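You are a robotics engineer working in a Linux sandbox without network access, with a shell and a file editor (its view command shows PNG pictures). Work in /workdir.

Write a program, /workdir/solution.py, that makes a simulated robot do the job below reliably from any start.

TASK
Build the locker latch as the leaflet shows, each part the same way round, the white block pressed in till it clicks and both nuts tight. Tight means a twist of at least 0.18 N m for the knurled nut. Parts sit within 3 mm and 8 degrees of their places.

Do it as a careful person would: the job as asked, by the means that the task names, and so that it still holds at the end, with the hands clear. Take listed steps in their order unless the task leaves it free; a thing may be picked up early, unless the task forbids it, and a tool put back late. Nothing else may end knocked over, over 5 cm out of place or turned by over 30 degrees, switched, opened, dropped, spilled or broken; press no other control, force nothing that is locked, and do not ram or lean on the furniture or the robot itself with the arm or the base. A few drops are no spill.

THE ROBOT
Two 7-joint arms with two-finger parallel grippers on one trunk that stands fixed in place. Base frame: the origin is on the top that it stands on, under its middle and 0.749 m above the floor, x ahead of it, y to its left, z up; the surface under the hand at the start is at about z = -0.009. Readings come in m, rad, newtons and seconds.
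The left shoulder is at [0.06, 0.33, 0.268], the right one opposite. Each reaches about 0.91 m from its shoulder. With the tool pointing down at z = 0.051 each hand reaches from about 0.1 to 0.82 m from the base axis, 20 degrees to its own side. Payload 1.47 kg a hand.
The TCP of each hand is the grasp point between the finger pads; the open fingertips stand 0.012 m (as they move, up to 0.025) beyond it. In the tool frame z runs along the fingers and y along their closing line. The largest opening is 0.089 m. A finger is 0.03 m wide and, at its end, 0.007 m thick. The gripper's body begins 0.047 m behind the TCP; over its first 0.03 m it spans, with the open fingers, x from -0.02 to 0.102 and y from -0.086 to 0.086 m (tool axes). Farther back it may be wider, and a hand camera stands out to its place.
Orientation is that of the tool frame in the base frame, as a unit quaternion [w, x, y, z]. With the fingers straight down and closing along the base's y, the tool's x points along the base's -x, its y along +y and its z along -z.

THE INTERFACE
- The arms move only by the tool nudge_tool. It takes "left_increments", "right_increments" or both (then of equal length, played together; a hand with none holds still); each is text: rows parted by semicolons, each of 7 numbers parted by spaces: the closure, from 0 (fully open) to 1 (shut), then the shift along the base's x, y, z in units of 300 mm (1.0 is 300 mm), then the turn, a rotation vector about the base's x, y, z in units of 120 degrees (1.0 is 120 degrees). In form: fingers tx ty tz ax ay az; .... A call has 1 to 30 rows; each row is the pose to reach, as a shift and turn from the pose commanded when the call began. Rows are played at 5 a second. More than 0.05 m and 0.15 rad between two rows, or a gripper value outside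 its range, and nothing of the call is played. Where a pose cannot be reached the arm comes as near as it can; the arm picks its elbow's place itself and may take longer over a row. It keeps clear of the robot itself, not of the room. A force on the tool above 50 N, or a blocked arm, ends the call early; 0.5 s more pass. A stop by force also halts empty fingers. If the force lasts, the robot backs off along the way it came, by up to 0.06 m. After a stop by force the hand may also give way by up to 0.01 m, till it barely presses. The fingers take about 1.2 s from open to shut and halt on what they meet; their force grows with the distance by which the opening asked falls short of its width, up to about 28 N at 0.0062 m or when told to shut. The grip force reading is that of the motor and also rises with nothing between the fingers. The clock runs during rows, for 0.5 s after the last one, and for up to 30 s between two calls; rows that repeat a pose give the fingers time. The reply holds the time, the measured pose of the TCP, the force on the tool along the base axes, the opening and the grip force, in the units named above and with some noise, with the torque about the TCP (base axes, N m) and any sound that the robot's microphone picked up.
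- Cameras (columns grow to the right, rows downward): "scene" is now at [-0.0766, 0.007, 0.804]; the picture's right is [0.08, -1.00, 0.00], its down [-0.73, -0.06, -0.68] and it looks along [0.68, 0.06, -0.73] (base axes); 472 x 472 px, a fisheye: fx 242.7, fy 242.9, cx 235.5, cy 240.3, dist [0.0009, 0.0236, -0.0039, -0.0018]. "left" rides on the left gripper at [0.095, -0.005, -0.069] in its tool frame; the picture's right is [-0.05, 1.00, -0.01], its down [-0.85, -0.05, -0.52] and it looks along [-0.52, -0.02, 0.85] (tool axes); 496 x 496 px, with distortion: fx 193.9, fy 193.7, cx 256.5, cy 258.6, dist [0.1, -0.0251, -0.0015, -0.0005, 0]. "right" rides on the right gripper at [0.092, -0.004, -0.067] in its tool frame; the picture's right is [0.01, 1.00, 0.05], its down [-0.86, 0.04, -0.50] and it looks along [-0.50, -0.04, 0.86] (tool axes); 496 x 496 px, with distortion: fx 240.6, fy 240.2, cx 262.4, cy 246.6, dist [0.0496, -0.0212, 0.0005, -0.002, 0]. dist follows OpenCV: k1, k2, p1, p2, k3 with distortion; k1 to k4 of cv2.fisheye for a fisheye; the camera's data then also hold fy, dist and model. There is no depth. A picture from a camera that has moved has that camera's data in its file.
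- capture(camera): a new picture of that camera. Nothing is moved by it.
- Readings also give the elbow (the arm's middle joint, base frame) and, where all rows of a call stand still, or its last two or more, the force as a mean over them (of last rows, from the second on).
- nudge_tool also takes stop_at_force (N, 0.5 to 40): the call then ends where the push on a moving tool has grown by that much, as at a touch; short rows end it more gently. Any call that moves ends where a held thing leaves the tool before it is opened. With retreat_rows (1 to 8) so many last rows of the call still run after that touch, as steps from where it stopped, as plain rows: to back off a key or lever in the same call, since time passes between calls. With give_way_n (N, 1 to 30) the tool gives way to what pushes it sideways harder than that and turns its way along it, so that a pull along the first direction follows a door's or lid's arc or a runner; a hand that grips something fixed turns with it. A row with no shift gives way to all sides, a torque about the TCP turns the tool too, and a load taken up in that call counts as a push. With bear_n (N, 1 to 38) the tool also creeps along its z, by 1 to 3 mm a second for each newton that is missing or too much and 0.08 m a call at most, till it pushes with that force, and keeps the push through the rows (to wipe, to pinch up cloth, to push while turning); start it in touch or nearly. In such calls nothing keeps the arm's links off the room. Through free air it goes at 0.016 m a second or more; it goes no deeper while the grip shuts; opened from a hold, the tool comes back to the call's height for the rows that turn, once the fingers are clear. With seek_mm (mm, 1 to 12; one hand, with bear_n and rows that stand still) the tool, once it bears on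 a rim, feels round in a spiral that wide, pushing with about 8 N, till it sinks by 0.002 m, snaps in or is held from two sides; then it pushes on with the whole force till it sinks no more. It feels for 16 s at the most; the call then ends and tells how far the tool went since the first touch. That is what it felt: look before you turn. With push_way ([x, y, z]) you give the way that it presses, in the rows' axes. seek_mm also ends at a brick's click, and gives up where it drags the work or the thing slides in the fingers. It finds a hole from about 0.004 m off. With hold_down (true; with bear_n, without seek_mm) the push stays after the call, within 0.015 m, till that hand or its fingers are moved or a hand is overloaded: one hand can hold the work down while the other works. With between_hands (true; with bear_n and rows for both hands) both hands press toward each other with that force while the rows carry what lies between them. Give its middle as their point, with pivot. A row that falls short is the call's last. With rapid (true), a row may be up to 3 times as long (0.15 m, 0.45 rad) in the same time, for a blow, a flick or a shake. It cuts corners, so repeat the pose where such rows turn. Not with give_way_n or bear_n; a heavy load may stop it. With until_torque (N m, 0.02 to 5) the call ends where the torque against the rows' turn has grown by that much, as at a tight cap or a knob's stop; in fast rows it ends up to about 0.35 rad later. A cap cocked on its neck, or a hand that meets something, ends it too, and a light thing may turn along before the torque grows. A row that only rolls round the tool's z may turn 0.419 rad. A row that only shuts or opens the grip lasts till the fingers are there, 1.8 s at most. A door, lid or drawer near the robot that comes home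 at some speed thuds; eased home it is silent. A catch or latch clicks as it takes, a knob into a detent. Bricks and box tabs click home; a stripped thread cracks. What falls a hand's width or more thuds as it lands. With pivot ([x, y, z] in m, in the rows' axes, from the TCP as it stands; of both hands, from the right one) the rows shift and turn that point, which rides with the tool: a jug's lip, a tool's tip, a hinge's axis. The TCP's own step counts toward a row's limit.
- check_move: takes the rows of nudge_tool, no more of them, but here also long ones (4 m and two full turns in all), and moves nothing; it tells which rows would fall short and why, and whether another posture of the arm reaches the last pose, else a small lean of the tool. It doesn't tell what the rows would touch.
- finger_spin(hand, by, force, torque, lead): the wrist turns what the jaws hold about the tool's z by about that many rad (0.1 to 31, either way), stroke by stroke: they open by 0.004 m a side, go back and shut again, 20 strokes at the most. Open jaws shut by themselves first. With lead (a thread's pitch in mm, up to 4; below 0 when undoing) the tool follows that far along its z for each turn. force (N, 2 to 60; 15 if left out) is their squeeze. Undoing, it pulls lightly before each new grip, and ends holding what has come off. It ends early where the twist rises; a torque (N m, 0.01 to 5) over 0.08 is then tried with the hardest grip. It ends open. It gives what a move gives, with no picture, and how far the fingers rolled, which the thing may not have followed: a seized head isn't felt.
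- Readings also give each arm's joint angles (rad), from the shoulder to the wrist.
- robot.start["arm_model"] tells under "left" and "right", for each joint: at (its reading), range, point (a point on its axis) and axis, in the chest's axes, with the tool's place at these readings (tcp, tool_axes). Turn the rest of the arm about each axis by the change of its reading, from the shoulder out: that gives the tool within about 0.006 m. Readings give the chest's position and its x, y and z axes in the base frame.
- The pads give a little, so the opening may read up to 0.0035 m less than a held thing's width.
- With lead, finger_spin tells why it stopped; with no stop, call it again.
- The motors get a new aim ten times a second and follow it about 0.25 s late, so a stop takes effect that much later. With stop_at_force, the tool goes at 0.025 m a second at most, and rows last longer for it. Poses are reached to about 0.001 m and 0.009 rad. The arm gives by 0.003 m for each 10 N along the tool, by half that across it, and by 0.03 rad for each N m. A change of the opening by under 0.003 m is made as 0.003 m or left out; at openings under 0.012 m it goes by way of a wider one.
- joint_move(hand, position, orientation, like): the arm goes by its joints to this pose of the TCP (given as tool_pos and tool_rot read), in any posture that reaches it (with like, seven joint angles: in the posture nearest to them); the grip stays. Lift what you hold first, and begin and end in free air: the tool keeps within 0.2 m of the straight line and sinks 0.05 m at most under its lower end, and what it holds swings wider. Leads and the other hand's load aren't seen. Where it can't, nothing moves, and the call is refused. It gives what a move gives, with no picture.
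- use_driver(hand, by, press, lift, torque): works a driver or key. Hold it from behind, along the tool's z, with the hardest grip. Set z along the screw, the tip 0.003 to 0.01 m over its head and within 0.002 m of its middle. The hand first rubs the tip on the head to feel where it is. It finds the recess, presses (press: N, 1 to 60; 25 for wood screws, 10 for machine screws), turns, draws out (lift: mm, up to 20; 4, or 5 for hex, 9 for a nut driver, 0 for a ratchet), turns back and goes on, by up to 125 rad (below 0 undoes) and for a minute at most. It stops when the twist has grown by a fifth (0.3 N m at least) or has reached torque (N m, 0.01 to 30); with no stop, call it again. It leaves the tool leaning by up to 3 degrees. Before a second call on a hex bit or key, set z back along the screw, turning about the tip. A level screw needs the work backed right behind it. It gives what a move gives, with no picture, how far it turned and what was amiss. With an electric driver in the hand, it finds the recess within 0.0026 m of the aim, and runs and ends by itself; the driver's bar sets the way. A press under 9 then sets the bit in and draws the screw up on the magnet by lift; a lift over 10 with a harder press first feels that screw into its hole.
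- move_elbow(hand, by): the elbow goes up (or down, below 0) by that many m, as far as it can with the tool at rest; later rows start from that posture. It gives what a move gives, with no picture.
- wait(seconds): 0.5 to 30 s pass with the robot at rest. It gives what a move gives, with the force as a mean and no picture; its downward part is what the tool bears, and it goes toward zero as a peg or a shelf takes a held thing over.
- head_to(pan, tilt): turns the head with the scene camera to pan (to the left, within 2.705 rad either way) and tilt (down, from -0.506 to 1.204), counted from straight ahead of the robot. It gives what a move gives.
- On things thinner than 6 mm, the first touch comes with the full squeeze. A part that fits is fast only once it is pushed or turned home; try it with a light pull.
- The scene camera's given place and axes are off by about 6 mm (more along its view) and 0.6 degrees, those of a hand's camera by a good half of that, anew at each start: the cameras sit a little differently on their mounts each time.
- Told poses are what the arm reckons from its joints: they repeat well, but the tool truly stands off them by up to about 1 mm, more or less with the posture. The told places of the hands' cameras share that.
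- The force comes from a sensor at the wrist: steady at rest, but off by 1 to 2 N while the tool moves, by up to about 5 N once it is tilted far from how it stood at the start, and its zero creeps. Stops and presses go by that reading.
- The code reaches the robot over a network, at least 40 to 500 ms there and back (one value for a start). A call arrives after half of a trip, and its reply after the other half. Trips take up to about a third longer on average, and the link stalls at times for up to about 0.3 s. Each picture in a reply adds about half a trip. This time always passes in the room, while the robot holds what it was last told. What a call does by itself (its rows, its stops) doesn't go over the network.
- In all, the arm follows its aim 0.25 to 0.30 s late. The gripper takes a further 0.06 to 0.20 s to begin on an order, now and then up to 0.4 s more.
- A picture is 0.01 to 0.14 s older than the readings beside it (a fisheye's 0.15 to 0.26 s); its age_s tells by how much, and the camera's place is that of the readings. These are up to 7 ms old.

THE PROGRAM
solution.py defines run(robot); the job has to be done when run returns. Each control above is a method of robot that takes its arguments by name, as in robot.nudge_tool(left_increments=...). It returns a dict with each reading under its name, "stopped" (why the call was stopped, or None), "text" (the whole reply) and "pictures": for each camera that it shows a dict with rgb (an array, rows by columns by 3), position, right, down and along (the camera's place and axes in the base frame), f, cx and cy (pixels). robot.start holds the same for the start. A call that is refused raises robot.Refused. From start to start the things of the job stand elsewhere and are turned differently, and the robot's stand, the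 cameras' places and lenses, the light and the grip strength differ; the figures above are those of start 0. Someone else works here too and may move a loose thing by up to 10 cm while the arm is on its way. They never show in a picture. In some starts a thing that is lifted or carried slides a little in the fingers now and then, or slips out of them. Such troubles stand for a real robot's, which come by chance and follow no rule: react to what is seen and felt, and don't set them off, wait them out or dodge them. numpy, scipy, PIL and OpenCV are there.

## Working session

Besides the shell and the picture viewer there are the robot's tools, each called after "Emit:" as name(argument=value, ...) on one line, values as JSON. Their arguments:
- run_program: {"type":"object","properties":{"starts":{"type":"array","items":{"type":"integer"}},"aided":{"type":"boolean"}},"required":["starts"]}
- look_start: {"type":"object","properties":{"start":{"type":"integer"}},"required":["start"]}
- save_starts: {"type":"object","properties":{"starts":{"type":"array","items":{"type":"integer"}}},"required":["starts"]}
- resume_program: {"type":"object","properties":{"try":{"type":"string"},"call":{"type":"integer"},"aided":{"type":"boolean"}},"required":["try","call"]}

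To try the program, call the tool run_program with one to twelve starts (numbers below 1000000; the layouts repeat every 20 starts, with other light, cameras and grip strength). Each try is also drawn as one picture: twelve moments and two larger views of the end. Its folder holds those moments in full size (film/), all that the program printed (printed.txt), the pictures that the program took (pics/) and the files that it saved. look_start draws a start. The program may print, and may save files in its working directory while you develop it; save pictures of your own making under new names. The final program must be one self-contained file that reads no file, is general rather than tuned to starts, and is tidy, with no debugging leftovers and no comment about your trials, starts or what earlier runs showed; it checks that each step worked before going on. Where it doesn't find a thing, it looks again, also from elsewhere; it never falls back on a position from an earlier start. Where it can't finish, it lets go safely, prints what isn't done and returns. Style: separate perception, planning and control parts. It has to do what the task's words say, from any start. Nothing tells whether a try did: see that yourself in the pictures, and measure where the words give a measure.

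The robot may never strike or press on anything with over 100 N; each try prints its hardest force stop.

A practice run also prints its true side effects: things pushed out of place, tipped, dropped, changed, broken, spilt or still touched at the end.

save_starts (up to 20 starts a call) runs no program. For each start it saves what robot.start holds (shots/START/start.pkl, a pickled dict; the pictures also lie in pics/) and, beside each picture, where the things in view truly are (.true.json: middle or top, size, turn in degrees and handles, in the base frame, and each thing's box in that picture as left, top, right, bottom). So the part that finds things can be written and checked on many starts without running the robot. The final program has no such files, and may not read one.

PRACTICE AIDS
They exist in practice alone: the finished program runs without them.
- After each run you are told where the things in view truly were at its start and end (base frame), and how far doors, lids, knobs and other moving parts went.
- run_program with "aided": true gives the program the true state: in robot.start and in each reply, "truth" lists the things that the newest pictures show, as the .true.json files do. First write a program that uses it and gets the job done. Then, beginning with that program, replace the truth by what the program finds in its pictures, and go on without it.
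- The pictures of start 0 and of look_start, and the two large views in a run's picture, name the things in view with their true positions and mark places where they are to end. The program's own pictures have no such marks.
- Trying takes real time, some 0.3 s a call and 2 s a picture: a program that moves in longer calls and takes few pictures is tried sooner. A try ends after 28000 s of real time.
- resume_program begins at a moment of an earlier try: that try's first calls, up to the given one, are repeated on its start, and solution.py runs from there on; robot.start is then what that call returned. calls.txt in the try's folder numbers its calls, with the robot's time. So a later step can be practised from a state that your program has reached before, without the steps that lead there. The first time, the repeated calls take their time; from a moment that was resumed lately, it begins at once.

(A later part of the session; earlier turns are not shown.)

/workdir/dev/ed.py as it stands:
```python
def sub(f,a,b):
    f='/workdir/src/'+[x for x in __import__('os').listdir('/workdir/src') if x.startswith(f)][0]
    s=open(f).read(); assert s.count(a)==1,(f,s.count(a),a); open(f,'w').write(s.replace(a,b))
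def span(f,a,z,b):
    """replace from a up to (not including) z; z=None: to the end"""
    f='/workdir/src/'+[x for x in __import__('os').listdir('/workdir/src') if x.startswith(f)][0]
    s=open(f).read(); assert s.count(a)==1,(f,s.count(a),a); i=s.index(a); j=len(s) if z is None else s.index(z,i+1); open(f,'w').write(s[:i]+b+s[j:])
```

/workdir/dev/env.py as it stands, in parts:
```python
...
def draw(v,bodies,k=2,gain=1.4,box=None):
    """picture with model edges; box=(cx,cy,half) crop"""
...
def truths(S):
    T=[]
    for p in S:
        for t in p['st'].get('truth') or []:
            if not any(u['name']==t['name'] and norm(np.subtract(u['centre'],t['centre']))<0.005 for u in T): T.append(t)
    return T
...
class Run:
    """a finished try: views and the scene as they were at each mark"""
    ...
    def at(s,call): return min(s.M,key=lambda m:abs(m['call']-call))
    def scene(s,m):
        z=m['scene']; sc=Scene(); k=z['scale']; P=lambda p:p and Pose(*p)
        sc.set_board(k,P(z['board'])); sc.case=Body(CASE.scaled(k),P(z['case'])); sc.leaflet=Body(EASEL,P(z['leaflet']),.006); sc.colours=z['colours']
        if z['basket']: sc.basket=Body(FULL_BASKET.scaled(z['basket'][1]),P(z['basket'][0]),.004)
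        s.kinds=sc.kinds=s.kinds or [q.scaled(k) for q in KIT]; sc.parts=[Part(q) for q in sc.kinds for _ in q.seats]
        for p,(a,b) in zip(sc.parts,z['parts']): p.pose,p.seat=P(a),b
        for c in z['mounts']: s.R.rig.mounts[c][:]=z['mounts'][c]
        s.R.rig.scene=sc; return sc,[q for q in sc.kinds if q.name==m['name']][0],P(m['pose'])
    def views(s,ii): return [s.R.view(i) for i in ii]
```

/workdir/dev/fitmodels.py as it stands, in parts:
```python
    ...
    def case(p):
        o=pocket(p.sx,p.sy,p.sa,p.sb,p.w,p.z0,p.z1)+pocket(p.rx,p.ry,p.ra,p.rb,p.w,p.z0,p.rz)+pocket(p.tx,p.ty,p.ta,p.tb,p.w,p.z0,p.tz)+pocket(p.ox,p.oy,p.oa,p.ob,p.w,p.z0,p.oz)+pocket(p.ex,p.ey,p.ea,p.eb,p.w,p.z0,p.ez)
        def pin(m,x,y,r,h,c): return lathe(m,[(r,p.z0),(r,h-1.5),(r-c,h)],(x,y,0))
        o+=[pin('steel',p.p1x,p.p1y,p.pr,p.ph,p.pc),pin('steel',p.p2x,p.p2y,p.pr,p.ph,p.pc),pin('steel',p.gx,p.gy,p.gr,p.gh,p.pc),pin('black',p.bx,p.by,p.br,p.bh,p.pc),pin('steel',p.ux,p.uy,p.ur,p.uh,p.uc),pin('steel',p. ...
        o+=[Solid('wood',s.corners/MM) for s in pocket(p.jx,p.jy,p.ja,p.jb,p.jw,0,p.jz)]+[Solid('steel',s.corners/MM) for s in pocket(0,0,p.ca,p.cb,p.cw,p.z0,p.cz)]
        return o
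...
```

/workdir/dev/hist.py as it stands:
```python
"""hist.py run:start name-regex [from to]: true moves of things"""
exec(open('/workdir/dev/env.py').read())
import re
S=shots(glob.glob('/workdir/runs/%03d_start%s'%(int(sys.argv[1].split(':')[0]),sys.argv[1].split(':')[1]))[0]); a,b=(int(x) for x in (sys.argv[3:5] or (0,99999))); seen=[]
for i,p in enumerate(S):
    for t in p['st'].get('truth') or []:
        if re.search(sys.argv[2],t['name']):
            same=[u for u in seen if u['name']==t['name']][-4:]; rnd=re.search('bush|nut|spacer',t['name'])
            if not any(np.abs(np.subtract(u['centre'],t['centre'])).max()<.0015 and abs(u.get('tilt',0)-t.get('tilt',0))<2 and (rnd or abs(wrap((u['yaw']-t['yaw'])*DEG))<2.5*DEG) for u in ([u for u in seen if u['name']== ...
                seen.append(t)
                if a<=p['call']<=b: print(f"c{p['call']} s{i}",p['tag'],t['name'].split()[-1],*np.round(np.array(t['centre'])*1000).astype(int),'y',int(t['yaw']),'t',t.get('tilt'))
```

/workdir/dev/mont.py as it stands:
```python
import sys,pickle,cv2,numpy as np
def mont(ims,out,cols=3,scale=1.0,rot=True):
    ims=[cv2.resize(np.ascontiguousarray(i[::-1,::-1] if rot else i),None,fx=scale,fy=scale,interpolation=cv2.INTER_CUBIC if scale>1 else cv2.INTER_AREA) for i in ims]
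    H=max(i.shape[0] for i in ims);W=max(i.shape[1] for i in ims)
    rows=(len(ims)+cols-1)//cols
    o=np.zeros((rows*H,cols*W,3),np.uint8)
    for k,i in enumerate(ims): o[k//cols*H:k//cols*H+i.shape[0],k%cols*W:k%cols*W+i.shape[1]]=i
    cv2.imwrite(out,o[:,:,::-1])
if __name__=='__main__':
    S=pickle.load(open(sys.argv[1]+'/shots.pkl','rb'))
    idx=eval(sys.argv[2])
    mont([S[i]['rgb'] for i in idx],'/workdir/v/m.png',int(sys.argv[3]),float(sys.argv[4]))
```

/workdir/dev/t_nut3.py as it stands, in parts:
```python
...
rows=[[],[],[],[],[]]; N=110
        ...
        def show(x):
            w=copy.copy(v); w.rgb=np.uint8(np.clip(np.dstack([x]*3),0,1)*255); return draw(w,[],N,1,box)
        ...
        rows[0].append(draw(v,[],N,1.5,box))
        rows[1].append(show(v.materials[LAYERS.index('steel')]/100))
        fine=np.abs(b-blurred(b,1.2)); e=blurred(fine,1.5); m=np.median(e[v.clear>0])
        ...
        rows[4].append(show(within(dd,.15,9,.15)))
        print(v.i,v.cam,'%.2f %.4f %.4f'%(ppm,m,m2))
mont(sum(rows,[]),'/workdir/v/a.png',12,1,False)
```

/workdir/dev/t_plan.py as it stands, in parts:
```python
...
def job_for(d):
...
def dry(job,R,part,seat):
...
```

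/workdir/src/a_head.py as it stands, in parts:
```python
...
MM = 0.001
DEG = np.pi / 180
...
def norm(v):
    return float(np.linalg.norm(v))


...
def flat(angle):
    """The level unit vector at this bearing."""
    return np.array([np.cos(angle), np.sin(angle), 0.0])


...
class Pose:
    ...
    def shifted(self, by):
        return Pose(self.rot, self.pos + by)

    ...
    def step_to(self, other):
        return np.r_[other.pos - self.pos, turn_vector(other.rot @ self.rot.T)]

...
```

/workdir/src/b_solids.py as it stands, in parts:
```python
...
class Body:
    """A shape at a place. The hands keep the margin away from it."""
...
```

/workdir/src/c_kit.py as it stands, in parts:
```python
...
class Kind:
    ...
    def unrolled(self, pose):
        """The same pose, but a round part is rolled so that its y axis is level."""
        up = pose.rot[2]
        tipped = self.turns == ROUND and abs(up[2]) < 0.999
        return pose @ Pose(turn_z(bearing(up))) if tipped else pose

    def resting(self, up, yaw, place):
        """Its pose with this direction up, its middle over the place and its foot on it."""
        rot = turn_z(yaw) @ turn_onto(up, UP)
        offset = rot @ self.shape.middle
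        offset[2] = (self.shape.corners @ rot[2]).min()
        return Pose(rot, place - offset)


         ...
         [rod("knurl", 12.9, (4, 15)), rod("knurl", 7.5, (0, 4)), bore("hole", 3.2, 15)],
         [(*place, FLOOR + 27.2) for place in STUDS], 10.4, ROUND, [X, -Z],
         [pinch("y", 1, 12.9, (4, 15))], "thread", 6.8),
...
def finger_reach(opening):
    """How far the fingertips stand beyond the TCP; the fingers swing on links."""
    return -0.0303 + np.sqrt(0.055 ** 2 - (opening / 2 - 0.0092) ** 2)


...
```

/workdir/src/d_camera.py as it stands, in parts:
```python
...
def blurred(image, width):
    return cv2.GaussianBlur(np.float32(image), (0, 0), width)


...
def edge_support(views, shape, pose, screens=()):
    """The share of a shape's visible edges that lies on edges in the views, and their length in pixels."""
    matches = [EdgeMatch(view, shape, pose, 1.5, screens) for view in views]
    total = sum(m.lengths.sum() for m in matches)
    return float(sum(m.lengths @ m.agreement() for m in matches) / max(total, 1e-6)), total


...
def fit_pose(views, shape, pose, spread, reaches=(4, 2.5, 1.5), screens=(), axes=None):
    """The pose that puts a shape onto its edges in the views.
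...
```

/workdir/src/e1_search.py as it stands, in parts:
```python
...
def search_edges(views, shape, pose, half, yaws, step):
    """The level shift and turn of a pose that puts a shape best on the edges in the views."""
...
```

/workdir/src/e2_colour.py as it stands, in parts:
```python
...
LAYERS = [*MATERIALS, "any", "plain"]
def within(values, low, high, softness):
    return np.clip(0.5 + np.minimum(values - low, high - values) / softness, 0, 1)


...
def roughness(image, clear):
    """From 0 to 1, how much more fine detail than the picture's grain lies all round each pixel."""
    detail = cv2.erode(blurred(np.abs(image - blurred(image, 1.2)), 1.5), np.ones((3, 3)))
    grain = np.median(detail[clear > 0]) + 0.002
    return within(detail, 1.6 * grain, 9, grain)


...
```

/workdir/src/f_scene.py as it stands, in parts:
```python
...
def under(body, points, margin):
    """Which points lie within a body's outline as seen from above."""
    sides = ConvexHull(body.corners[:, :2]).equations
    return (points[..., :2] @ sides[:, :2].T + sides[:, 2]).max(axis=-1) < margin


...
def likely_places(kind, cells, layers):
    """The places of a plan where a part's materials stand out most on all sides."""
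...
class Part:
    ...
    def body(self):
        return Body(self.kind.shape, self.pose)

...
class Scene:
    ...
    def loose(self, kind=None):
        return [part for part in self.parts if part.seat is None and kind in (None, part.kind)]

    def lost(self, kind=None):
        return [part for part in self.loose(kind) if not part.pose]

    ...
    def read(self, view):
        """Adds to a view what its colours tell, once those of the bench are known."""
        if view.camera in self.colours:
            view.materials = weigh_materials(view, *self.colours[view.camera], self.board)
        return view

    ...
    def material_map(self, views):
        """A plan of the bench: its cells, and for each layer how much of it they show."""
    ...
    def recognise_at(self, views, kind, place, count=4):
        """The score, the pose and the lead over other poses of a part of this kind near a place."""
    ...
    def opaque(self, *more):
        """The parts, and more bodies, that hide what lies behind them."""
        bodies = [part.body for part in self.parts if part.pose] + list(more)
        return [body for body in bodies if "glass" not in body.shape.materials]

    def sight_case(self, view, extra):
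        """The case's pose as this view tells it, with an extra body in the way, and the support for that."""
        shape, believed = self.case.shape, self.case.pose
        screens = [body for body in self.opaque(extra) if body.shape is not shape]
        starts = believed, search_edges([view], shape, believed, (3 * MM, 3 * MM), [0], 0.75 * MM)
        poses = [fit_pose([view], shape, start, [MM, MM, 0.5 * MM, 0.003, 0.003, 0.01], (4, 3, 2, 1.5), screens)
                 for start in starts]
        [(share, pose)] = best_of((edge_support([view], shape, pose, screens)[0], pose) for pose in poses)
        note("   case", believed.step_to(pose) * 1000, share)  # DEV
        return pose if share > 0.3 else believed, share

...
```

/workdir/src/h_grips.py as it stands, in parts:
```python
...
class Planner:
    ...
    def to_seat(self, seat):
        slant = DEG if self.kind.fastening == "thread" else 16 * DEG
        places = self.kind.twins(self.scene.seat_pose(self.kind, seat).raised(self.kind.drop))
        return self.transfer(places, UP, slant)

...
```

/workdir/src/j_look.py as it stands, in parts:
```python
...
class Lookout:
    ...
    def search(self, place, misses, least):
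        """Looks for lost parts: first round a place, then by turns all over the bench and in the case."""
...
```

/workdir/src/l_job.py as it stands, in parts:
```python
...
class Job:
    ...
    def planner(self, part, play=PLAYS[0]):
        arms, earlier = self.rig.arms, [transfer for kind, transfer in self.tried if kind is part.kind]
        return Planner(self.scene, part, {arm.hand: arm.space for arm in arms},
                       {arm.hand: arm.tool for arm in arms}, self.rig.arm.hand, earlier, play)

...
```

```bash
cd /workdir; cat src/i_control.py
```

```text
# =============================================================================
# Control: the arms
# =============================================================================

GIVE = 0.2 * MM  # how far the arm yields to one newton
LOST = "left the tool"


class Setback(Exception):
    """A step didn't go as planned."""


class NoWay(Setback):
    """An arm can't get to a pose."""


class Slip(Exception):
    """The load has left the fingers."""


class Rig:
    """The robot with its latest readings. One arm works at a time; the other one is parked."""

    def __init__(self, robot, scene):
        self.robot, self.scene, self.state = robot, scene, dict(robot.start)
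        chest = Pose(np.array(self.state["chest axes"]).T, self.state["chest position"])
        self.arms = [Arm(self, hand, Linkage(self.state["arm_model"][hand], chest)) for hand in HANDS]
        self.mounts = {camera: np.zeros(6) for camera in (*HANDS, "scene")}
        self.arm, self.clicks = self.arms[0], 0
        _ST["mounts"] = self.mounts  # DEV

    def use(self, hand):
        """Makes this the working arm."""
        if hand != self.arm.hand:
            self.arm.park()
            self.arm = self.arms[HANDS.index(hand)]
        return self.arm

    def in_turn(self):
        """Both arms, the working one first."""
        return sorted(self.arms, key=lambda arm: arm is not self.arm)

    def call(self, control, **arguments):
        try:
            reply = getattr(self.robot, control)(**arguments)
        except self.robot.Refused as refusal:
            note("refused", control, refusal)  # DEV
            raise Setback(f"{control} was refused: {refusal}") from refusal
        self.state.update(reply)
        self.clicks += any(sound in str(reply.get("heard")) for sound in ("click", "snap"))
        trace(control, arguments, reply)  # DEV
        return reply

    def look(self, camera):
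        """A new view, with the robot's own arms marked as hidden."""
        picture = self.call("capture", camera=camera)["pictures"][camera]
        keep(camera, picture, self.state)  # DEV
        hulls = [hull[hull[:, 2] < 0.4] for body in ROBOT_STAND for hull in body.hulls()]
        for arm in self.arms:
            own = gripper(arm.tool, arm.opening).hulls()
            hulls += own[2:] if arm.hand == camera else own
            hulls += [point + 0.085 * BALL for point in arm.linkage.limbs(arm.joints)
                      if norm(point - picture["position"]) > 0.25]
        return self.scene.read(View(camera, picture, self.mounts[camera], hulls))


class Arm:
    """One arm with its gripper and camera."""

    def __init__(self, rig, hand, linkage):
        self.rig, self.hand, self.linkage = rig, hand, linkage
        self.side = np.sign(linkage.shoulder[1])
        self.closure, self.load = 0.0, None
        self.lag, self.tare, self.preload = np.zeros(6), np.zeros(3), np.zeros(3)
        self.rest, self.way_back = self.rest_at(0.26, 0), []

    @property
    def tool(self):
        w, x, y, z = self.rig.state[f"{self.hand}_tool_rot"]
        return Pose(Rotation.from_quat([x, y, z, w]).as_matrix(), self.rig.state[f"{self.hand}_tool_pos"])

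    @property
    def joints(self):
        return np.array(self.rig.state[f"{self.hand}_joint angles"])

    @property
    def opening(self):
        return self.rig.state[f"{self.hand}_opening"]

    @property
    def force(self):
        """The force on the tool beyond what it last read in free air."""
        return np.array(self.rig.state[f"{self.hand}_force"]) - self.tare

    @property
    def aim(self):
        """The commanded pose, which the tool misses by a little."""
        return self.tool.stepped(self.lag)

    @property
    def space(self):
        scene = self.rig.scene
        [other] = [arm for arm in self.rig.arms if arm is not self]
        parked = [replace(gripper(other.rest, WIDEST), margin=0.02),
                  Body(SHOULDER, Pose(pos=other.linkage.shoulder * [1, 1, 0]))]
        opening = max(self.opening, (1 - self.closure) * WIDEST)
        return Space(self.linkage, scene.obstacles() + parked, opening, self.load, scene.free_height, parked)

    @property
    def carried(self):
        """Where the load is now."""
        return self.tool @ self.load.pose

    def look(self):
        return self.rig.look(self.hand)

    def rows(self, poses):
        aim, rows, last = self.aim, [], np.zeros(3)
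        for pose in poses:
            shift, spin = np.split(aim.step_to(pose), 2)
            last = min((spin + 2 * np.pi * k * unit(spin) for k in (0, -1, 1)), key=lambda v: norm(v - last))
            rows.append(" ".join(f"{v:.6f}" for v in (self.closure, *shift / 0.3, *last / (120 * DEG))))
        return {f"{self.hand}_increments": ";".join(rows)}

    def nudge(self, poses, **options):
        """Plays row poses; tells why they were stopped, if they were."""
        stopped = self.rig.call("nudge_tool", **self.rows(poses), **options)["stopped"]
        miss = self.tool.step_to(poses[-1])
        usual = not stopped and norm(miss[:3]) < 1.5 * MM and norm(miss[3:]) < 0.015
        self.lag = miss * (0.7 if usual else 0)
        if stopped:
            self.preload = np.zeros(3)
        self.mind_load(stopped)
        return stopped

    def mind_load(self, stopped):
        if self.load and (LOST in str(stopped) or self.opening < 1.5 * MM):
            raise Slip("it slipped out of the fingers")

    def persist(self, poses, **options):
        """Like nudge, but goes on if empty fingers have merely lost touch with something."""
        stopped = self.nudge(poses, **options)
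        if LOST in str(stopped):
            passed = int(np.argmin([norm(self.tool.step_to(pose)) for pose in poses]))
            return self.nudge(poses[passed:], **options)
        return stopped

    def can_reach(self, poses):
        """Asks the robot whether it can pass these poses from where it is."""
        chosen = poses[::-(len(poses) // MOST_ROWS + 1)][::-1]
        return "fall short" not in self.rig.call("check_move", **self.rows(chosen))["text"]

    def play(self, poses):
        """Moves through free air along row poses and comes to rest."""
        poses = poses + poses[-1:]
        for chunk in np.array_split(np.arange(len(poses)), (len(poses) - 1) // int(np.pi / ROW_TURN) + 1):
            rows = [poses[i] for i in chunk]
            stopped = self.persist(rows)
            miss = self.tool.step_to(rows[-1])
            if stopped or norm(miss[:3]) > 0.015 or norm(miss[3:]) > 0.06:
                note("   miss", miss * 1000, self.joints)  # DEV
                raise Setback(f"the {self.hand} arm fell short: {stopped}")
        self.tare = self.tare + self.force

    def try_route(self, poses):
        """Plays a route if the robot can pass it; tells whether it did."""
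        passable = self.can_reach(poses)
        if passable:
            self.way_back = poses[-2::-1] + [self.tool]
            self.play(poses)
        return passable

    def glide(self, goal, step=0.02):
        self.play(track(self.tool, goal, step=step))

    def feel(self, goal, force, step=1.5 * MM):
        """Moves slowly toward a pose till it meets this force; tells whether it did."""
        step = max(step, norm(goal.pos - self.tool.pos) / (MOST_ROWS - 3))
        stopped = self.persist(track(self.tool, goal, step=step) + [goal], stop_at_force=force)
        return bool(stopped) or norm(self.force) > force

    def seek(self, force):
        """Bears down and feels round till the load sinks."""
        self.nudge([self.aim] * 2, bear_n=force, seek_mm=5, push_way=[0, 0, -1])
        self.ease()

    def lean(self, shift):
        """Shifts the commanded pose while the tool is in touch, and notes how much the arm has yielded."""
        before = self.tool.pos
        if not self.nudge([self.aim.shifted(shift)] * 2):
            self.preload = self.preload + shift - (self.tool.pos - before)

    def bear(self, force, steps, until=lambda: False):
        """Goes down in small steps till it pushes with this force, yielding to forces from the side."""
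        for _ in range(steps):
            if self.force[2] > force or until():
                break
            deeper = np.clip((force - self.force[2]) * GIVE, 0.7 * MM, 1.2 * MM)
            self.lean(self.force * [1, 1, 0] * GIVE / 2 - UP * deeper)
            note("   bear", self.tool.pos * 1000, self.force)  # DEV

    def rock(self, point, angle):
        """Leans the tool once all round about a point."""
        aim, pivot = self.aim, Pose(pos=point)
        leans = [Pose(turn(flat(side) * angle)) for side in np.arange(9) * np.pi / 4]
        self.nudge([pivot @ lean @ pivot.inv() @ aim for lean in leans] + [aim] * 2)
        note("   rock", self.tool.pos * 1000, self.force)  # DEV

    def ease(self):
        """Backs off till it barely presses."""
        if norm(self.preload) > MM:
            self.lean(-self.preload)
        for _ in range(3):
            if norm(self.force) > 3:
                self.lean(self.force * [0.3, 0.3, 1] * GIVE)
        self.preload = np.zeros(3)

    def set_opening(self, width):
        self.closure = float(np.clip(1 - width / WIDEST, 0, 1))
        self.nudge([self.aim] * 2)

    def shape_hand(self, width):
        """Sets the empty fingers to a width, rising first if they would brush something on their way."""
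        spaces = [replace(self.space, opening=opening) for opening in np.linspace(self.opening, width, 8)]
        if min(space.room(self.tool) for space in spaces) < 5 * MM:
            self.glide(self.tool.raised(max(0, *(space.dip(self.tool) for space in spaces))))
        self.set_opening(width)
        if self.opening > width + 3.5 * MM:
            raise Setback("something is between the fingers")

    def travel(self, goal, then=()):
        """Goes to a pose in free air, in a posture from which the poses `then` can be passed."""
        least, posture = self.linkage.best_posture(goal, then)
        if posture is None:
            raise NoWay(f"the {self.hand} arm doesn't reach there")
        way_back = self.way_back
        for retreat in (True, False):
            if self.go_directly(goal, then, least + (3.0 if self.load else 0.6)) or self.go_round(goal, posture):
                return
            if self.go_directly(goal, then, least + 6):
                return
            if not (retreat and way_back and norm(self.tool.step_to(way_back[0])) < 0.2):
                raise NoWay(f"the {self.hand} arm has no clear way there")
            note("way back")  # DEV
            self.play(track(self.tool, way_back[0]) + way_back)

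    def go_directly(self, goal, then, most_effort):
        """Follows a route that ends in a good posture; tells whether it did."""
        for poses, reached in self.space.routes(self.tool, self.joints, goal):
            if self.linkage.effort(reached, then) < most_effort and self.try_route(poses):
                note("   drift", self.joints - reached) if np.abs(self.joints - reached).max() > 0.3 else None  # DEV
                return self.linkage.effort(self.joints, then) < most_effort + 0.4
        return False

    def go_round(self, goal, posture):
        """Changes the posture at a roomy spot and goes on from there; tells whether it did."""
        note("swing", self.hand, bool(self.load), self.joints, posture)  # DEV
        for height in (0.18, 0.32, 0.42):
            if detour := self.space.detour(self.tool, self.joints, goal, posture, height):
                there, between, onward = detour
                if self.try_route(there) and self.swing(onward[0], between):
                    if not self.try_route(onward):
                        raise NoWay(f"the {self.hand} arm would meet the robot")
                    return True
        return False

    def swing(self, goal, posture):
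        """Goes by the joints to a pose in this posture; tells whether it could."""
        x, y, z, w = Rotation.from_matrix(goal.rot).as_quat().tolist()
        try:
            reply = self.rig.call("joint_move", hand=self.hand, position=goal.pos.tolist(),
                                  orientation=[w, x, y, z], like=posture.tolist())
        except Setback:
            return False
        self.lag = np.zeros(6)
        self.mind_load(reply["stopped"])
        return norm(self.tool.step_to(goal)) < 0.03

    def rest_at(self, reach, angle):
        place = self.linkage.shoulder + reach * flat(self.side * angle * DEG) + 0.06 * UP
        return Pose(tool_axes(self.side * (angle - 90) * DEG), place)

    def choose_rest(self):
        """Moves the parking place outward, off the bench, if the wall leaves room for that."""
        poses = self.rest_at(0.36, 65), self.rest_at(0.26, 0), self.rest_at(0.26, -15)
        self.rest = max(poses, key=lambda pose: round(self.space.room(pose, 0.04), 3))

    def park(self):
        if norm(self.tool.pos - self.rest.pos) > 0.02:
            self.travel(self.rest)
```

```bash
cd /workdir; export OMP_NUM_THREADS=1 OPENBLAS_NUM_THREADS=1; python3 dev/hist.py 27:418 nut | head -4; python3 - <<'E'
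s=open('/workdir/dev/t_nut3.py').read()
a=s.index("        rows[1].append"); b=s.index("        print(v.i")
s=s[:a]+'''        rows[1].append(show(v.materials[LAYERS.index('knurl')]/60))
        for row,n,f in ((2,5,np.add),(3,5,np.minimum),(4,7,np.minimum)):
            e=f(*[blurred(cv2.morphologyEx(b,w,np.ones((n,n))),1.5) for w in (cv2.MORPH_TOPHAT,cv2.MORPH_BLACKHAT)]); m=m2=np.median(e[v.clear>0])+.002
            rows[row].append(show(within(e,1.6*m,9,m)))
'''+s[b:]
open('/workdir/dev/t_nut3.py','w').write(s)
E
python3 dev/t_nut3.py >/dev/null
```

```text
c8 s0 head nut 168 -256 4 y -20 t 27
c8 s0 head nut 273 -173 14 y 87 t 0
c776 s160 above nut 356 186 66 y 81 t 0
c787 s161 close nut 356 186 43 y 41 t 0
```

View /workdir/v/a.png

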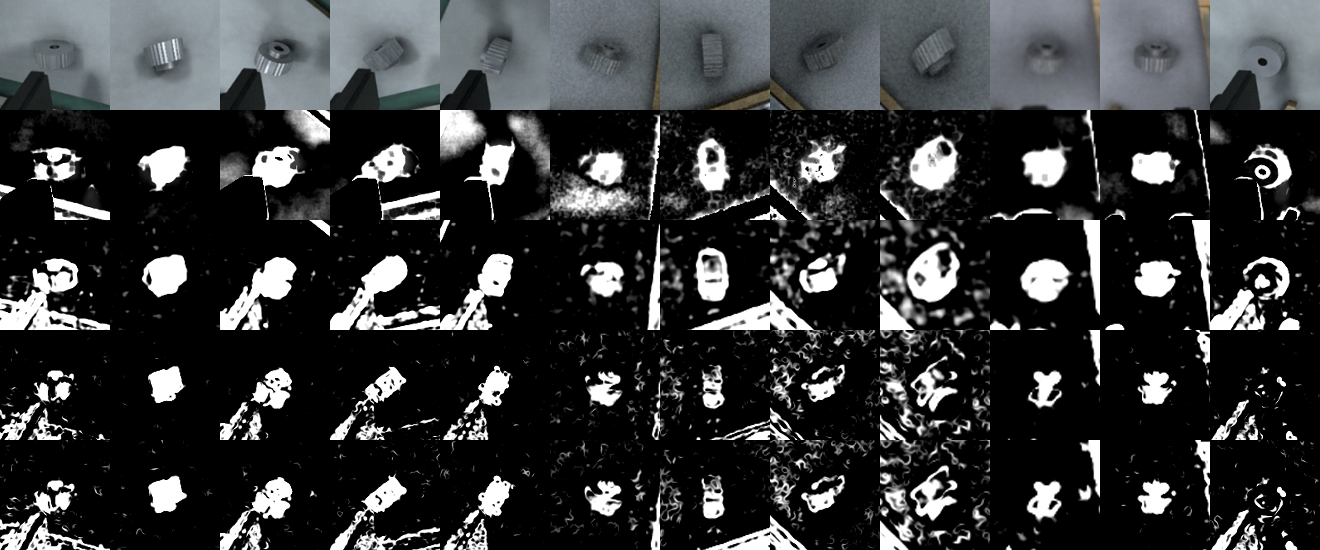

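```bash
cd /workdir; export OMP_NUM_THREADS=1 OPENBLAS_NUM_THREADS=1; cat > dev/t_nut6.py <<'E'
exec(open('/workdir/dev/env.py').read())
cv2.setNumThreads(1)
def note(*a): pass
def v_er(n,f=1.6):
    def r(image,clear):
        d=cv2.erode(blurred(np.abs(image-blurred(image,1.2)),1.5),np.ones((n,n))); g=np.median(d[clear>0])+.002; return within(d,f*g,9,g)
    return r
def v_min(n,w,f=1.6):
    def r(b,clear):
        e=blurred(np.minimum(*[blurred(cv2.morphologyEx(b,x,np.ones((n,n))),w) for x in (cv2.MORPH_TOPHAT,cv2.MORPH_BLACKHAT)]),1); g=np.median(e[clear>0])+.002; return within(e,f*g,9,g)
    return r
VAR=dict(none=lambda b,c:0*b,er3=v_er(3),er7=v_er(7,1.5),m5=v_min(5,1.5),m7=v_min(7,1.5,1.8))
J=[('27:425',1008,g) for g in [range(197,200),range(200,203),range(209,224),range(224,230)]]+[('27:435',848,g) for g in [range(159,162),range(162,165),range(165,168),range(168,183),range(183,189),range(192,207)]]
J+=[(d,0,None) for d in '27:418 27:425 23:325 27:420 27:421 27:423 27:427 27:428 27:437 23:323 23:332 24:414 24:417 23:327'.split()]
for d,c,g in J[int(sys.argv[1])::2]:
    r=Run(d); m=r.at(c); sc,_,_=r.scene(m); k=sc.kinds[-1]
    for p in sc.loose(k): p.pose=None
    g=g or [i for i in range(m['shots'][0]) if r.S[i]['tag'] in ('calib','survey')]
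    T=[t for t in truths([r.S[i] for i in g]) if t['name']==k.name and t['centre'][2]<.03]; V=r.views(g); line=[]
    for name,roughness in VAR.items():
        for v in V: sc.read(v)
        cells,layers=sc.material_map(V); taken=np.any([under(b,cells,6*MM) for b in sc.opaque(sc.case)],axis=0)
        L=likely_places(k,cells,layers*np.where(taken,.1,1)); s=''
        for t in T:
            D=np.linalg.norm((L-t['centre'])[:,:2],axis=1); i=D.argmin(); ok=D[i]<.016
            s+=' %2s:%.2f'%(i if ok else '--',sc.recognise_at(V,k,L[i] if ok else np.array(t['centre']))[0])
        F=[sc.recognise_at(V,k,l)[0] for l in L[:8] if all(norm((l-t['centre'])[:2])>.025 for t in T)]
        line.append(name+s+' f%.2f'%max(F+[0]))
    print(d,[t['tilt'] for t in T],' | '.join(line),flush=True)
E
(python3 dev/t_nut6.py 0 > v/s1.txt 2>&1 & python3 dev/t_nut6.py 1 > v/s2.txt 2>&1; wait); cat v/s1.txt v/s2.txt
```

```text
27:425 [90] none  1:0.36 f0.30 | er3  0:0.96 f0.24 | er7  0:0.96 f0.22 | m5  0:0.96 f0.29 | m7  0:0.98 f0.27
27:425 [90] none 11:0.30 f0.39 | er3  1:0.55 f0.34 | er7  1:0.87 f0.38 | m5  1:0.81 f0.39 | m7  1:0.81 f0.39
27:435 [90] none  0:0.40 f0.28 | er3  0:0.99 f0.29 | er7  0:1.01 f0.40 | m5  0:1.00 f0.40 | m7  0:1.00 f0.28
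27:435 [90] none  7:0.34 f0.43 | er3  4:0.41 f0.42 | er7  6:0.87 f0.41 | m5  7:0.39 f0.43 | m7  7:0.41 f0.43
27:435 [90] none  6:0.40 f0.77 | er3  3:0.80 f0.68 | er7  3:0.84 f0.65 | m5  2:0.83 f0.75 | m7  2:0.85 f0.76
27:418 [27, 0] none  1:1.06  0:0.97 f0.35 | er3 11:0.16  0:0.92 f0.38 | er7  2:0.91  0:1.04 f0.39 | m5  2:0.91  0:1.00 f0.38 | m7  2:0.86  0:1.06 f0.38
23:325 [48, 0] none  2:1.14  0:1.14 f0.89 | er3  2:0.41  1:1.02 f0.50 | er7  2:1.08  1:1.18 f0.67 | m5  2:1.13  0:1.16 f0.75 | m7  2:1.12  0:1.19 f0.75
27:421 [0, 0] none  0:1.18  1:1.17 f0.34 | er3  1:0.70  0:0.88 f0.31 | er7  1:1.05  0:1.18 f0.37 | m5  1:1.08  0:1.18 f0.44 | m7  1:0.86  0:1.12 f0.44
27:427 [0, 0] none  1:0.97  0:1.04 f0.22 | er3  1:0.79  0:0.82 f0.30 | er7  1:0.95  0:1.02 f0.28 | m5  1:0.92  0:0.97 f0.26 | m7  1:0.87  0:0.96 f0.26
27:437 [0, 0] none  2:0.91  0:1.13 f1.02 | er3  2:0.76  1:0.84 f0.65 | er7  2:0.92  1:1.14 f0.79 | m5  2:0.88  0:1.13 f0.92 | m7  2:0.88  0:1.06 f0.94
23:332 [0, 0] none  1:0.88  0:0.73 f0.25 | er3  1:0.79  0:0.69 f0.25 | er7  1:0.88  0:0.75 f0.27 | m5  1:0.86  0:0.77 f0.37 | m7  1:0.88  0:0.81 f0.38
24:417 [0, 0] none  8:0.78  0:0.94 f0.41 | er3  4:0.78  0:0.82 f0.35 | er7  1:0.90  0:0.99 f0.30 | m5  1:0.89  0:0.97 f0.41 | m7  3:0.86  0:0.93 f0.38
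27:425 [90] none  1:0.42 f0.38 | er3  0:0.90 f0.38 | er7  0:0.94 f0.37 | m5  0:0.94 f0.38 | m7  0:0.92 f0.38
27:425 [90] none  0:0.76 f0.59 | er3  0:0.93 f0.37 | er7  0:1.01 f0.34 | m5  0:0.86 f0.34 | m7  0:0.90 f0.34
27:435 [90] none  9:0.29 f0.20 | er3  2:0.83 f0.20 | er7  2:0.83 f0.20 | m5  2:0.84 f0.20 | m7  2:0.82 f0.20
27:435 [90] none  5:0.63 f0.41 | er3  2:0.81 f0.30 | er7  2:0.84 f0.31 | m5  1:0.79 f0.40 | m7  1:0.81 f0.40
27:435 [90] none  4:0.37 f0.42 | er3  1:0.84 f0.40 | er7  1:0.87 f0.42 | m5  1:0.71 f0.41 | m7  1:0.87 f0.41
27:425 [48, 0] none  5:0.34  0:0.98 f0.37 | er3  5:0.26  0:0.93 f0.39 | er7  5:0.28  0:1.05 f0.32 | m5  6:0.30  0:1.01 f0.42 | m7  6:0.30  0:1.05 f0.42
27:420 [0, 0] none  0:1.11  1:1.09 f0.31 | er3  0:0.99  1:0.78 f0.35 | er7  0:1.11  1:1.11 f0.35 | m5  0:1.10  1:1.07 f0.34 | m7  0:1.10  1:1.02 f0.35
27:423 [0, 0] none  1:1.01  0:0.94 f0.21 | er3  0:0.95  1:0.71 f0.31 | er7  0:1.03  1:0.93 f0.29 | m5  0:1.01  1:0.88 f0.39 | m7  0:1.02  1:0.85 f0.33
27:428 [0, 0] none  1:0.87  0:1.02 f0.27 | er3  1:0.73  0:0.94 f0.34 | er7  0:0.96  1:1.09 f0.35 | m5  0:0.86  1:1.12 f0.40 | m7  0:0.89  1:1.10 f0.41
23:323 [0, 0] none  0:0.98  1:0.89 f0.38 | er3  0:0.82  3:0.69 f0.35 | er7  0:1.00  1:0.84 f0.38 | m5  0:1.04  1:0.81 f0.35 | m7  0:1.02  1:0.81 f0.35
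24:414 [0, 0] none  0:0.86  1:0.97 f0.32 | er3  0:0.85  3:0.70 f0.37 | er7  0:0.92  2:0.91 f0.38 | m5  0:0.86  2:0.90 f0.39 | m7  0:0.88  2:0.87 f0.39
23:327 [0, 0] none  1:1.06  0:1.00 f0.30 | er3  1:0.78  0:0.82 f0.27 | er7  1:1.02  0:1.05 f0.28 | m5  1:1.03  0:0.99 f0.30 | m7  1:0.98  0:0.94 f0.30
```

```bash
cd /workdir; export OMP_NUM_THREADS=1 OPENBLAS_NUM_THREADS=1; python3 - <<'E'
exec(open('/workdir/dev/ed.py').read())
sub('e2','1.2)), 1.5), np.ones((3, 3)))','1.2)), 1.5), np.ones((7, 7)))')
sub('e2','within(detail, 1.6 * grain','within(detail, 1.5 * grain')
sub('c_','ROUND, [X, -Z],','ROUND, [(0.74, 0, 1), X, -Z],')
E
sed -i 's/^VAR=.*/VAR=dict(cur=roughness)/' dev/t_nut6.py; (python3 dev/t_nut6.py 0 > v/s1.txt 2>&1 & python3 dev/t_nut6.py 1 > v/s2.txt 2>&1; wait); cat v/s1.txt v/s2.txt; cat dev/t_one.py dev/t_rests.py
```

```text
27:425 [90] cur  0:0.96 f0.31
27:425 [90] cur  1:0.87 f0.38
27:435 [90] cur  0:1.01 f0.40
27:435 [90] cur  6:0.87 f0.41
27:435 [90] cur  3:0.84 f0.65
27:418 [27, 0] cur  2:0.91  0:1.04 f0.43
23:325 [48, 0] cur  2:1.08  1:1.18 f0.67
27:421 [0, 0] cur  1:1.05  0:1.18 f0.37
27:427 [0, 0] cur  1:0.95  0:1.02 f0.28
27:437 [0, 0] cur  2:0.92  1:1.14 f0.79
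23:332 [0, 0] cur  1:0.88  0:0.75 f0.27
24:417 [0, 0] cur  1:0.90  0:0.99 f0.31
27:425 [90] cur  0:0.94 f0.37
27:425 [90] cur  0:1.01 f0.34
27:435 [90] cur  2:0.83 f0.35
27:435 [90] cur  2:0.82 f0.31
27:435 [90] cur  1:0.87 f0.42
27:425 [48, 0] cur  5:0.32  0:1.05 f0.32
27:420 [0, 0] cur  0:1.11  1:1.11 f0.35
27:423 [0, 0] cur  0:1.03  1:0.93 f0.29
27:428 [0, 0] cur  0:0.96  1:1.09 f0.35
23:323 [0, 0] cur  0:1.00  1:0.84 f0.43
24:414 [0, 0] cur  0:0.92  2:0.91 f0.40
23:327 [0, 0] cur  1:1.02  0:1.05 f0.28
"""t_one.py run:start call ...: plans the part inspected at that call, through to its seat"""
LIB=1
exec(open('/workdir/dev/t_plan.py').read())
for d,c in zip(sys.argv[1::2],sys.argv[2::2]):
    job,R=job_for(d); r=Run(d); sc,k,p=r.scene(r.at(int(c))); job.scene.__dict__.update(sc.__dict__); part=sc.lost(k)[0]; part.pose=p
    print(d,k.name,dry(job,R,part,sum(q.kind is k and q.seat is not None for q in sc.parts))[0],flush=True)
LIB=1
exec(open('/workdir/dev/t_plan.py').read())
job,R=job_for('20:8'); sc=job.scene; half=int(sys.argv[1]); rng=np.random.default_rng(half)
for i,q in enumerate(sc.kinds):
    part=sc.loose(q)[0]
    if i%2==half:
        spot=job.planner(part).free_spots()[-1:]
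        for up in q.rests[1:]:
            job.tried=[]; part.pose=q.resting(up,rng.uniform(0,6),spot[0]); line,bad=dry(job,R,part,0); print(q.name,up.round(1),line.replace('w','').replace('+11',''),flush=True)
    for seat,part in enumerate(sc.loose(q)): part.pose,part.seat=sc.seat_pose(q,seat),seat
```

```bash
cd /workdir; export OMP_NUM_THREADS=1 OPENBLAS_NUM_THREADS=1; cat dev/t_plan.py; cat > dev/t_nut7.py <<'E'
LIB=1
exec(open('/workdir/dev/t_plan.py').read())
rng=np.random.default_rng(1)
for d,c in (('27:425',909),('27:435',812)):
    job,R=job_for(d); r=Run(d); sc,k,p=r.scene(r.at(c)); job.scene.__dict__.update(sc.__dict__); part=sc.lost(k)[0]; part.pose=p; seat=sum(q.kind is k and q.seat is not None for q in sc.parts)
    t=job.planner(part).to_seat(seat); print('hold',t.hold.pos*1000,t.cost,finger_reach(t.width))
    for up in k.rests[1:]:
        for n in range(2):
            job.tried=[]; part.seat=None; part.pose=k.unrolled(k.resting(up,rng.uniform(0,6),p.pos)); line,bad=dry(job,R,part,seat); print(up.round(1),line,flush=True)
E
python3 dev/t_nut7.py & python3 dev/t_one.py 27:425 973 27:418 800 > v/s1.txt; wait; cat v/s1.txt
```

```text
"""t_plan.py run:start ... : plans every part of the first marked scene"""
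exec(open('/workdir/dev/env.py').read())
cv2.setNumThreads(1)
def note(*a): pass
def tl(t): return '%d/%d/%d'%(heading_of(t)/DEG,np.arcsin(t.rot[2,0])/DEG,np.arcsin(t.rot[2,1])/DEG)
def job_for(d):
    if ':' in d:
        r=Run(d); m=r.M[0]; sc,k,p=r.scene(m); n=int(d.split(':')[1])%20
        if p: sc.lost(k)[0].pose=p
    else:
        n=int(d); f=f'/workdir/dev/sc{n}b.pkl'
        if not os.path.exists(f):
            V,k,C,T=calibrated(n)
            sc=Scene(); sc.locate(C); sc.find_leaflet(V[:1],(.2,.06),6*MM,.03); sc.measure(V,k,C); sc.find_leaflet(V[1:],(.02,.02),4*MM,.006)
            for v in V: sc.read(v)
            sc.find_basket(V); sc.find_parts(V[1:]); pickle.dump(sc,open(f,'wb'))
        sc=pickle.load(open(f,'rb'))
    R=FakeRobot(n); job=Job(R); job.scene.__dict__.update(sc.__dict__)
    for a in job.rig.arms: a.choose_rest(); R.put(a.hand,a.linkage.best_posture(a.rest)[1])
    job.rig.state.update(R.st); return job,R
def dry(job,R,part,seat):
    sc=job.scene; q=part.kind; line=''; bad=False
    for step in range(4):
        t=time.time()
        try: m,direct=job.plan(part,seat)
        except Setback: return line+' NONE %.0fs'%(time.time()-t),True
        line+=' [%s %s c%.1f w%.0f+%.0f %s>%s %.0fs'%('seat' if direct else 'FREE',m.hand[0],m.cost,m.width*1000,(m.opening-m.width)*1000,tl(m.pick@m.hold),tl(m.place@m.hold),time.time()-t); jm=R.jm
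        bad|=not direct or m.cost>2.5 or time.time()-t>8
        try:
            if not job.fitter.reach_for(m): line+=' NOWAY]'; bad=True; continue
            arm=job.rig.arm; arm.glide(m.pick@m.hold); arm.set_opening(m.width); arm.load=Body(q.shape,m.hold.inv()); part.pose=None; arm.glide(backed_off(arm.tool))
            arm.travel(job.fitter.tool_for(m.place,q.entry+.012-q.drop if direct else HOVER),[m.place@m.hold]); arm.glide(m.place@m.hold)
        except Setback as e: line+=' CARRY '+str(e); bad=True
        line+='%s %.0fs]'%(' swings %d'%(R.jm-jm) if R.jm>jm else '',time.time()-t)
        job.fitter.let_go()
        if direct: break
        up=max(q.rests,key=lambda r:r@m.place.rot[2]); part.pose=q.resting(up,m.place.yaw,np.r_[m.place(q.shape.middle)[:2],sc.board.pose.pos[2]])
    return line,bad
if __name__=='__main__' and 'LIB' not in globals():
  for d in sys.argv[1:]:
    job,R=job_for(d); sc=job.scene
    for q in sc.kinds:
        for seat in range(len(q.seats)):
            part=sc.loose(q)[0]
            if not part.pose: print(d,q.name,'LOST')
            else:
                at=part.body.middle*1000; line,bad=dry(job,R,part,seat)
                if bad: print(d,q.name,at.round()[:2],line,flush=True)
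            part.pose,part.seat=sc.seat_pose(q,seat),seat
hold [-0.   0.  27.4] 0.20095971739265767 0.024617528797521812
[0.6 0.  0.8]  [seat l c0.5 w24+11 -4/-36/0>1/0/0 0s swings 1 1s]
[0.6 0.  0.8]  [seat l c0.7 w24+11 -33/36/0>-28/0/0 1s 1s]
[1. 0. 0.]  [FREE l c1.3 w24+11 49/9/-15>59/-43/0 5s 5s] [seat l c0.4 w24+11 59/36/0>61/0/0 0s 0s]
[1. 0. 0.]  [FREE l c2.0 w24+11 146/-30/0>239/59/0 1s 2s] [seat l c0.0 w24+11 239/0/0>241/0/0 0s 0s]
[-0. -0. -1.]  [FREE l c2.0 w24+11 227/65/0>239/-25/0 0s 1s] [FREE l c1.8 w24+11 59/-30/0>59/59/0 1s swings 1 1s] [seat r c0.4 w24+11 29/0/0>31/0/0 1s swings 1 1s]
[-0. -0. -1.]  [FREE l c2.7 w24+11 235/64/0>239/-25/0 1s swings 1 1s] [FREE l c1.8 w24+11 59/-30/0>59/59/0 1s 1s] [seat r c0.4 w24+11 29/0/0>31/0/0 1s 1s]
hold [-0.    0.   27.56] 0.0232151868617677 0.024578541590474304
[0.6 0.  0.8]  [seat r c1.4 w26+11 -75/36/0>-85/0/0 2s swings 1 2s]
[0.6 0.  0.8]  [seat r c0.9 w26+11 -39/-36/0>169/0/0 1s swings 1 2s]
[1. 0. 0.]  [FREE r c2.1 w26+11 8/-40/0>30/49/0 2s 3s] [seat r c0.2 w26+11 30/0/0>34/0/0 0s 0s]
[1. 0. 0.]  [FREE l c1.0 w26+11 9/9/0>29/-43/0 5s swings 1 6s] [seat l c0.6 w26+11 29/36/0>34/0/0 1s swings 1 1s]
[-0. -0. -1.]  [FREE l c1.7 w26+11 -25/65/0>0/-25/0 1s swings 1 2s] [FREE r c0.8 w26+11 0/24/0>0/-28/0 7s 8s] [seat r c1.6 w26+11 192/-35/-8>199/0/0 4s swings 1 5s]
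[-0. -0. -1.]  [FREE l c2.0 w26+11 -24/64/0>0/-25/0 1s swings 1 3s] [FREE r c0.8 w26+11 0/24/0>0/-28/0 7s 7s] [seat r c1.6 w26+11 192/-35/-8>199/0/0 4s swings 1 5s]
27:425 knurled nut  [FREE r c2.7 w24+11 13/-28/9>59/-28/0 11s swings 1 11s] [seat l c0.9 w24+11 59/36/0>61/0/0 2s swings 1 2s]
27:418 knurled nut  [FREE l c1.2 w25+11 77/-29/-6>90/-18/0 8s swings 1 9s] [seat l c0.4 w25+11 89/36/0>84/0/0 0s 0s]
```

```bash
cd /workdir; export OMP_NUM_THREADS=1 OPENBLAS_NUM_THREADS=1; python3 - <<'E'
import re,glob,numpy as np
# case sightings from above the seat, all runs
rows=[]
for f in sorted(glob.glob('/workdir/runs/02[2347]_*/log.txt')):
    L=open(f).read().split('\n'); name=None
    for a,b in zip(L,L[1:]):
        if ' transfer ' in a: name=re.search(r'transfer (.*?) (seat|free)',a).group(1)
        if ' load [' in a and ' case [' in b:
            v=np.array(re.search(r'case \[(.*?)\]',b).group(1).split(),float); rows.append((np.hypot(*v[:2]),f[14:26],a.split()[1],name,v,b.split()[-1]))
print(len(rows),np.quantile([r[0] for r in rows],[.5,.9,.99]))
for r in sorted(rows,key=lambda r:-r[0])[:12]: print(*r[1:])
E
cat > dev/t_cs.py <<'E'
exec(open('/workdir/dev/env.py').read())
r=Run('27:421'); m=r.at(883); sc,k,p=r.scene(m); [view]=r.views(m['shots']); extra=Body(k.shape,p)
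shape, believed = sc.case.shape, sc.case.pose
screens = [body for body in sc.opaque(extra) if body.shape is not shape]
ims=[]
for start in believed, search_edges([view], shape, believed, (3 * MM, 3 * MM), [0], 0.75 * MM), believed.shifted([.0007,.0005,0]):
  for reaches in ((4, 3, 2, 1.5),(2,1.5,1.5)):
    pose=fit_pose([view], shape, start, [MM, MM, 0.5 * MM, 0.003, 0.003, 0.01], reaches, screens); print(believed.step_to(start)*1000,believed.step_to(pose)*1000,edge_support([view], shape, pose, screens))
  ims.append(draw(view,[Body(shape,pose)],1.3,1.5))
mont([ims[0],ims[2]],'/workdir/v/a.png',2,1,False)
E
python3 dev/t_cs.py
```

```text
429 [0.68095521 1.53732057 4.49689592]
022_start309 c1391 door ejector [3.62 3.72 0.04 3.22 1.3  3.6 ] 0.1873
022_start309 c1283 door ejector [ 4.48  2.27  0.73 -0.05 -1.55  2.68] 0.2466
022_start309 c358 terminal block [-3.01  3.61 -0.2  -1.53  0.58  1.09] 0.2299
022_start309 c464 door sensor [ 3.15  3.28  0.16 -1.47 -1.06 -6.02] 0.1428
022_start309 c511 relay circuit [-2.87  3.5   0.03  0.48 -1.18 -8.15] 0.1209
022_start309 c928 terminal block [ 2.31  3.77 -0.49 -1.59  0.43  1.59] 0.2925
022_start309 c506 relay circuit [-2.4   3.62  0.74 -0.97 -1.95 -2.83] 0.1333
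022_start309 c498 relay circuit [ -2.55   3.31   0.18  -1.    -0.57 -20.15] 0.1332
022_start309 c681 relay circuit [-2.95  2.92  0.51  0.14  0.01 -2.51] 0.2622
022_start309 c1343 door ejector [-3.13  2.65  1.37 -1.33 -2.32 11.88] 0.1763
022_start309 c670 relay circuit [ -3.92   0.62  -0.05  -0.41   0.22 -14.99] 0.2574
022_start309 c1299 door ejector [ 3.23  2.29  0.4   0.76 -0.4   3.05] 0.2229
[0. 0. 0. 0. 0. 0.] [ 0.47  0.05  1.01 -3.07  1.07  4.02] (0.4654268327715565, np.float64(2611.6921789344283))
[0. 0. 0. 0. 0. 0.] [-0.33  0.22  0.12  0.4  -1.15 -0.56] (0.3731768126176964, np.float64(2660.9080888558165))
[ 2.97 -0.39  0.    0.    0.    0.  ] [ 3.43 -0.25  0.07 -0.43  0.64  0.8 ] (0.5409402920557734, np.float64(2679.1714720055925))
[ 2.97 -0.39  0.    0.    0.    0.  ] [ 3.43 -0.25  0.07 -0.42  0.66  0.83] (0.5400387282615765, np.float64(2679.123184171479))
[0.7 0.5 0.  0.  0.  0. ] [ 1.2   0.03  0.15 -0.26  1.77  0.73] (0.6196153957900891, np.float64(2705.9982623412043))
[0.7 0.5 0.  0.  0.  0. ] [ 1.2   0.03  0.14 -0.26  1.79  0.78] (0.6221307171220524, np.float64(2707.5562865496304))
```

View /workdir/v/a.png

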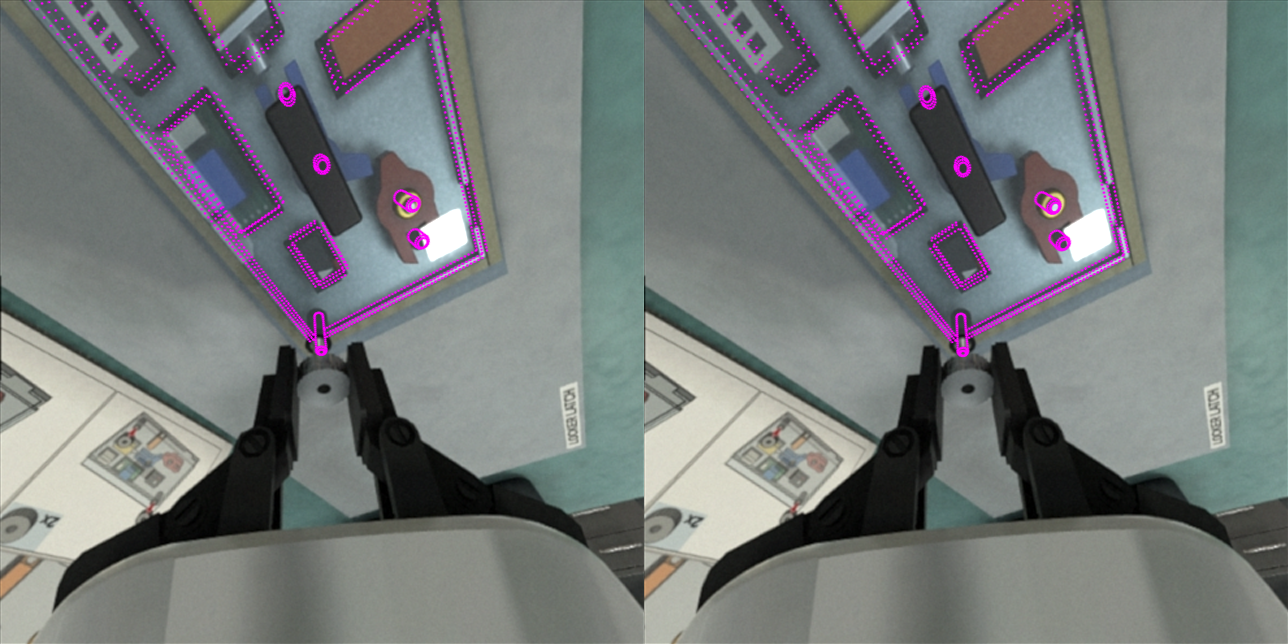

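```bash
cd /workdir; export OMP_NUM_THREADS=1 OPENBLAS_NUM_THREADS=1; python3 - <<'E'
exec(open('/workdir/dev/ed.py').read())
sub('f_','''        starts = believed, search_edges([view], shape, believed, (3 * MM, 3 * MM), [0], 0.75 * MM)
''','''        starts = [believed.shifted(1.2 * MM * flat(believed.yaw + side * DEG)) for side in (45, 135, 225, 315)]
        starts += believed, search_edges([view], shape, believed, (3 * MM, 3 * MM), [0], 0.75 * MM)
''')
E
cat > dev/t_cs.py <<'E'
exec(open('/workdir/dev/env.py').read())
r=Run('27:421'); m=r.at(883); sc,k,p=r.scene(m); [view]=r.views(m['shots']); t=time.time(); sc.sight_case(view,Body(k.shape,p)); print(time.time()-t)
E
python3 dev/t_cs.py; cat dev/leaf2.py; python3 dev/leaf2.py 24:419 27:418
```

```text
   case [ 1.2   0.03  0.15 -0.27  1.81  0.66] 0.6197340226216281
0.4949071407318115
"""leaf2.py run:start ...: the leaflet's top row from the head camera"""
exec(open('/workdir/dev/env.py').read())
import re
ims=[]
for d in sys.argv[1:]:
    D=glob.glob('/workdir/runs/%03d_start%s'%(int(d.split(':')[0]),d.split(':')[1]))[0]; S=shots(D); R=Replay(S)
    l=[l for l in open(D+'/log.txt') if ' leaflet ' in l][0].split('leaflet')[1]; x=[float(a) for a in re.findall(r'-?\d+\.?\d*',l)]
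    V=[R.view(i) for i,p in enumerate(S) if p['cam']=='scene']; P=fit_pose(V,SHEET,level_pose(np.array(x[:3])*MM,x[3]*DEG),[.006,.006,0,0,0,.02])
    u,w=np.meshgrid(np.linspace(-210,210,620),np.linspace(1,.3,300)); pts=P(np.stack([u,149*w,5+258*w],-1)*MM)
    im=np.mean([cv2.remap(np.float32(v.rgb),*np.float32(v.project(pts)).transpose(2,0,1),cv2.INTER_CUBIC) for v in V[-1:]],axis=0)
    g=im.mean(2,keepdims=True); wb=np.percentile(im,80,axis=(0,1)); im=im/wb*220; g=im.mean(2,keepdims=True); im=g+(im-g)*2
    ims.append(label(np.uint8(np.clip(im,0,255)),d))
mont(ims,'/workdir/v/a.png',2,1,False)
```

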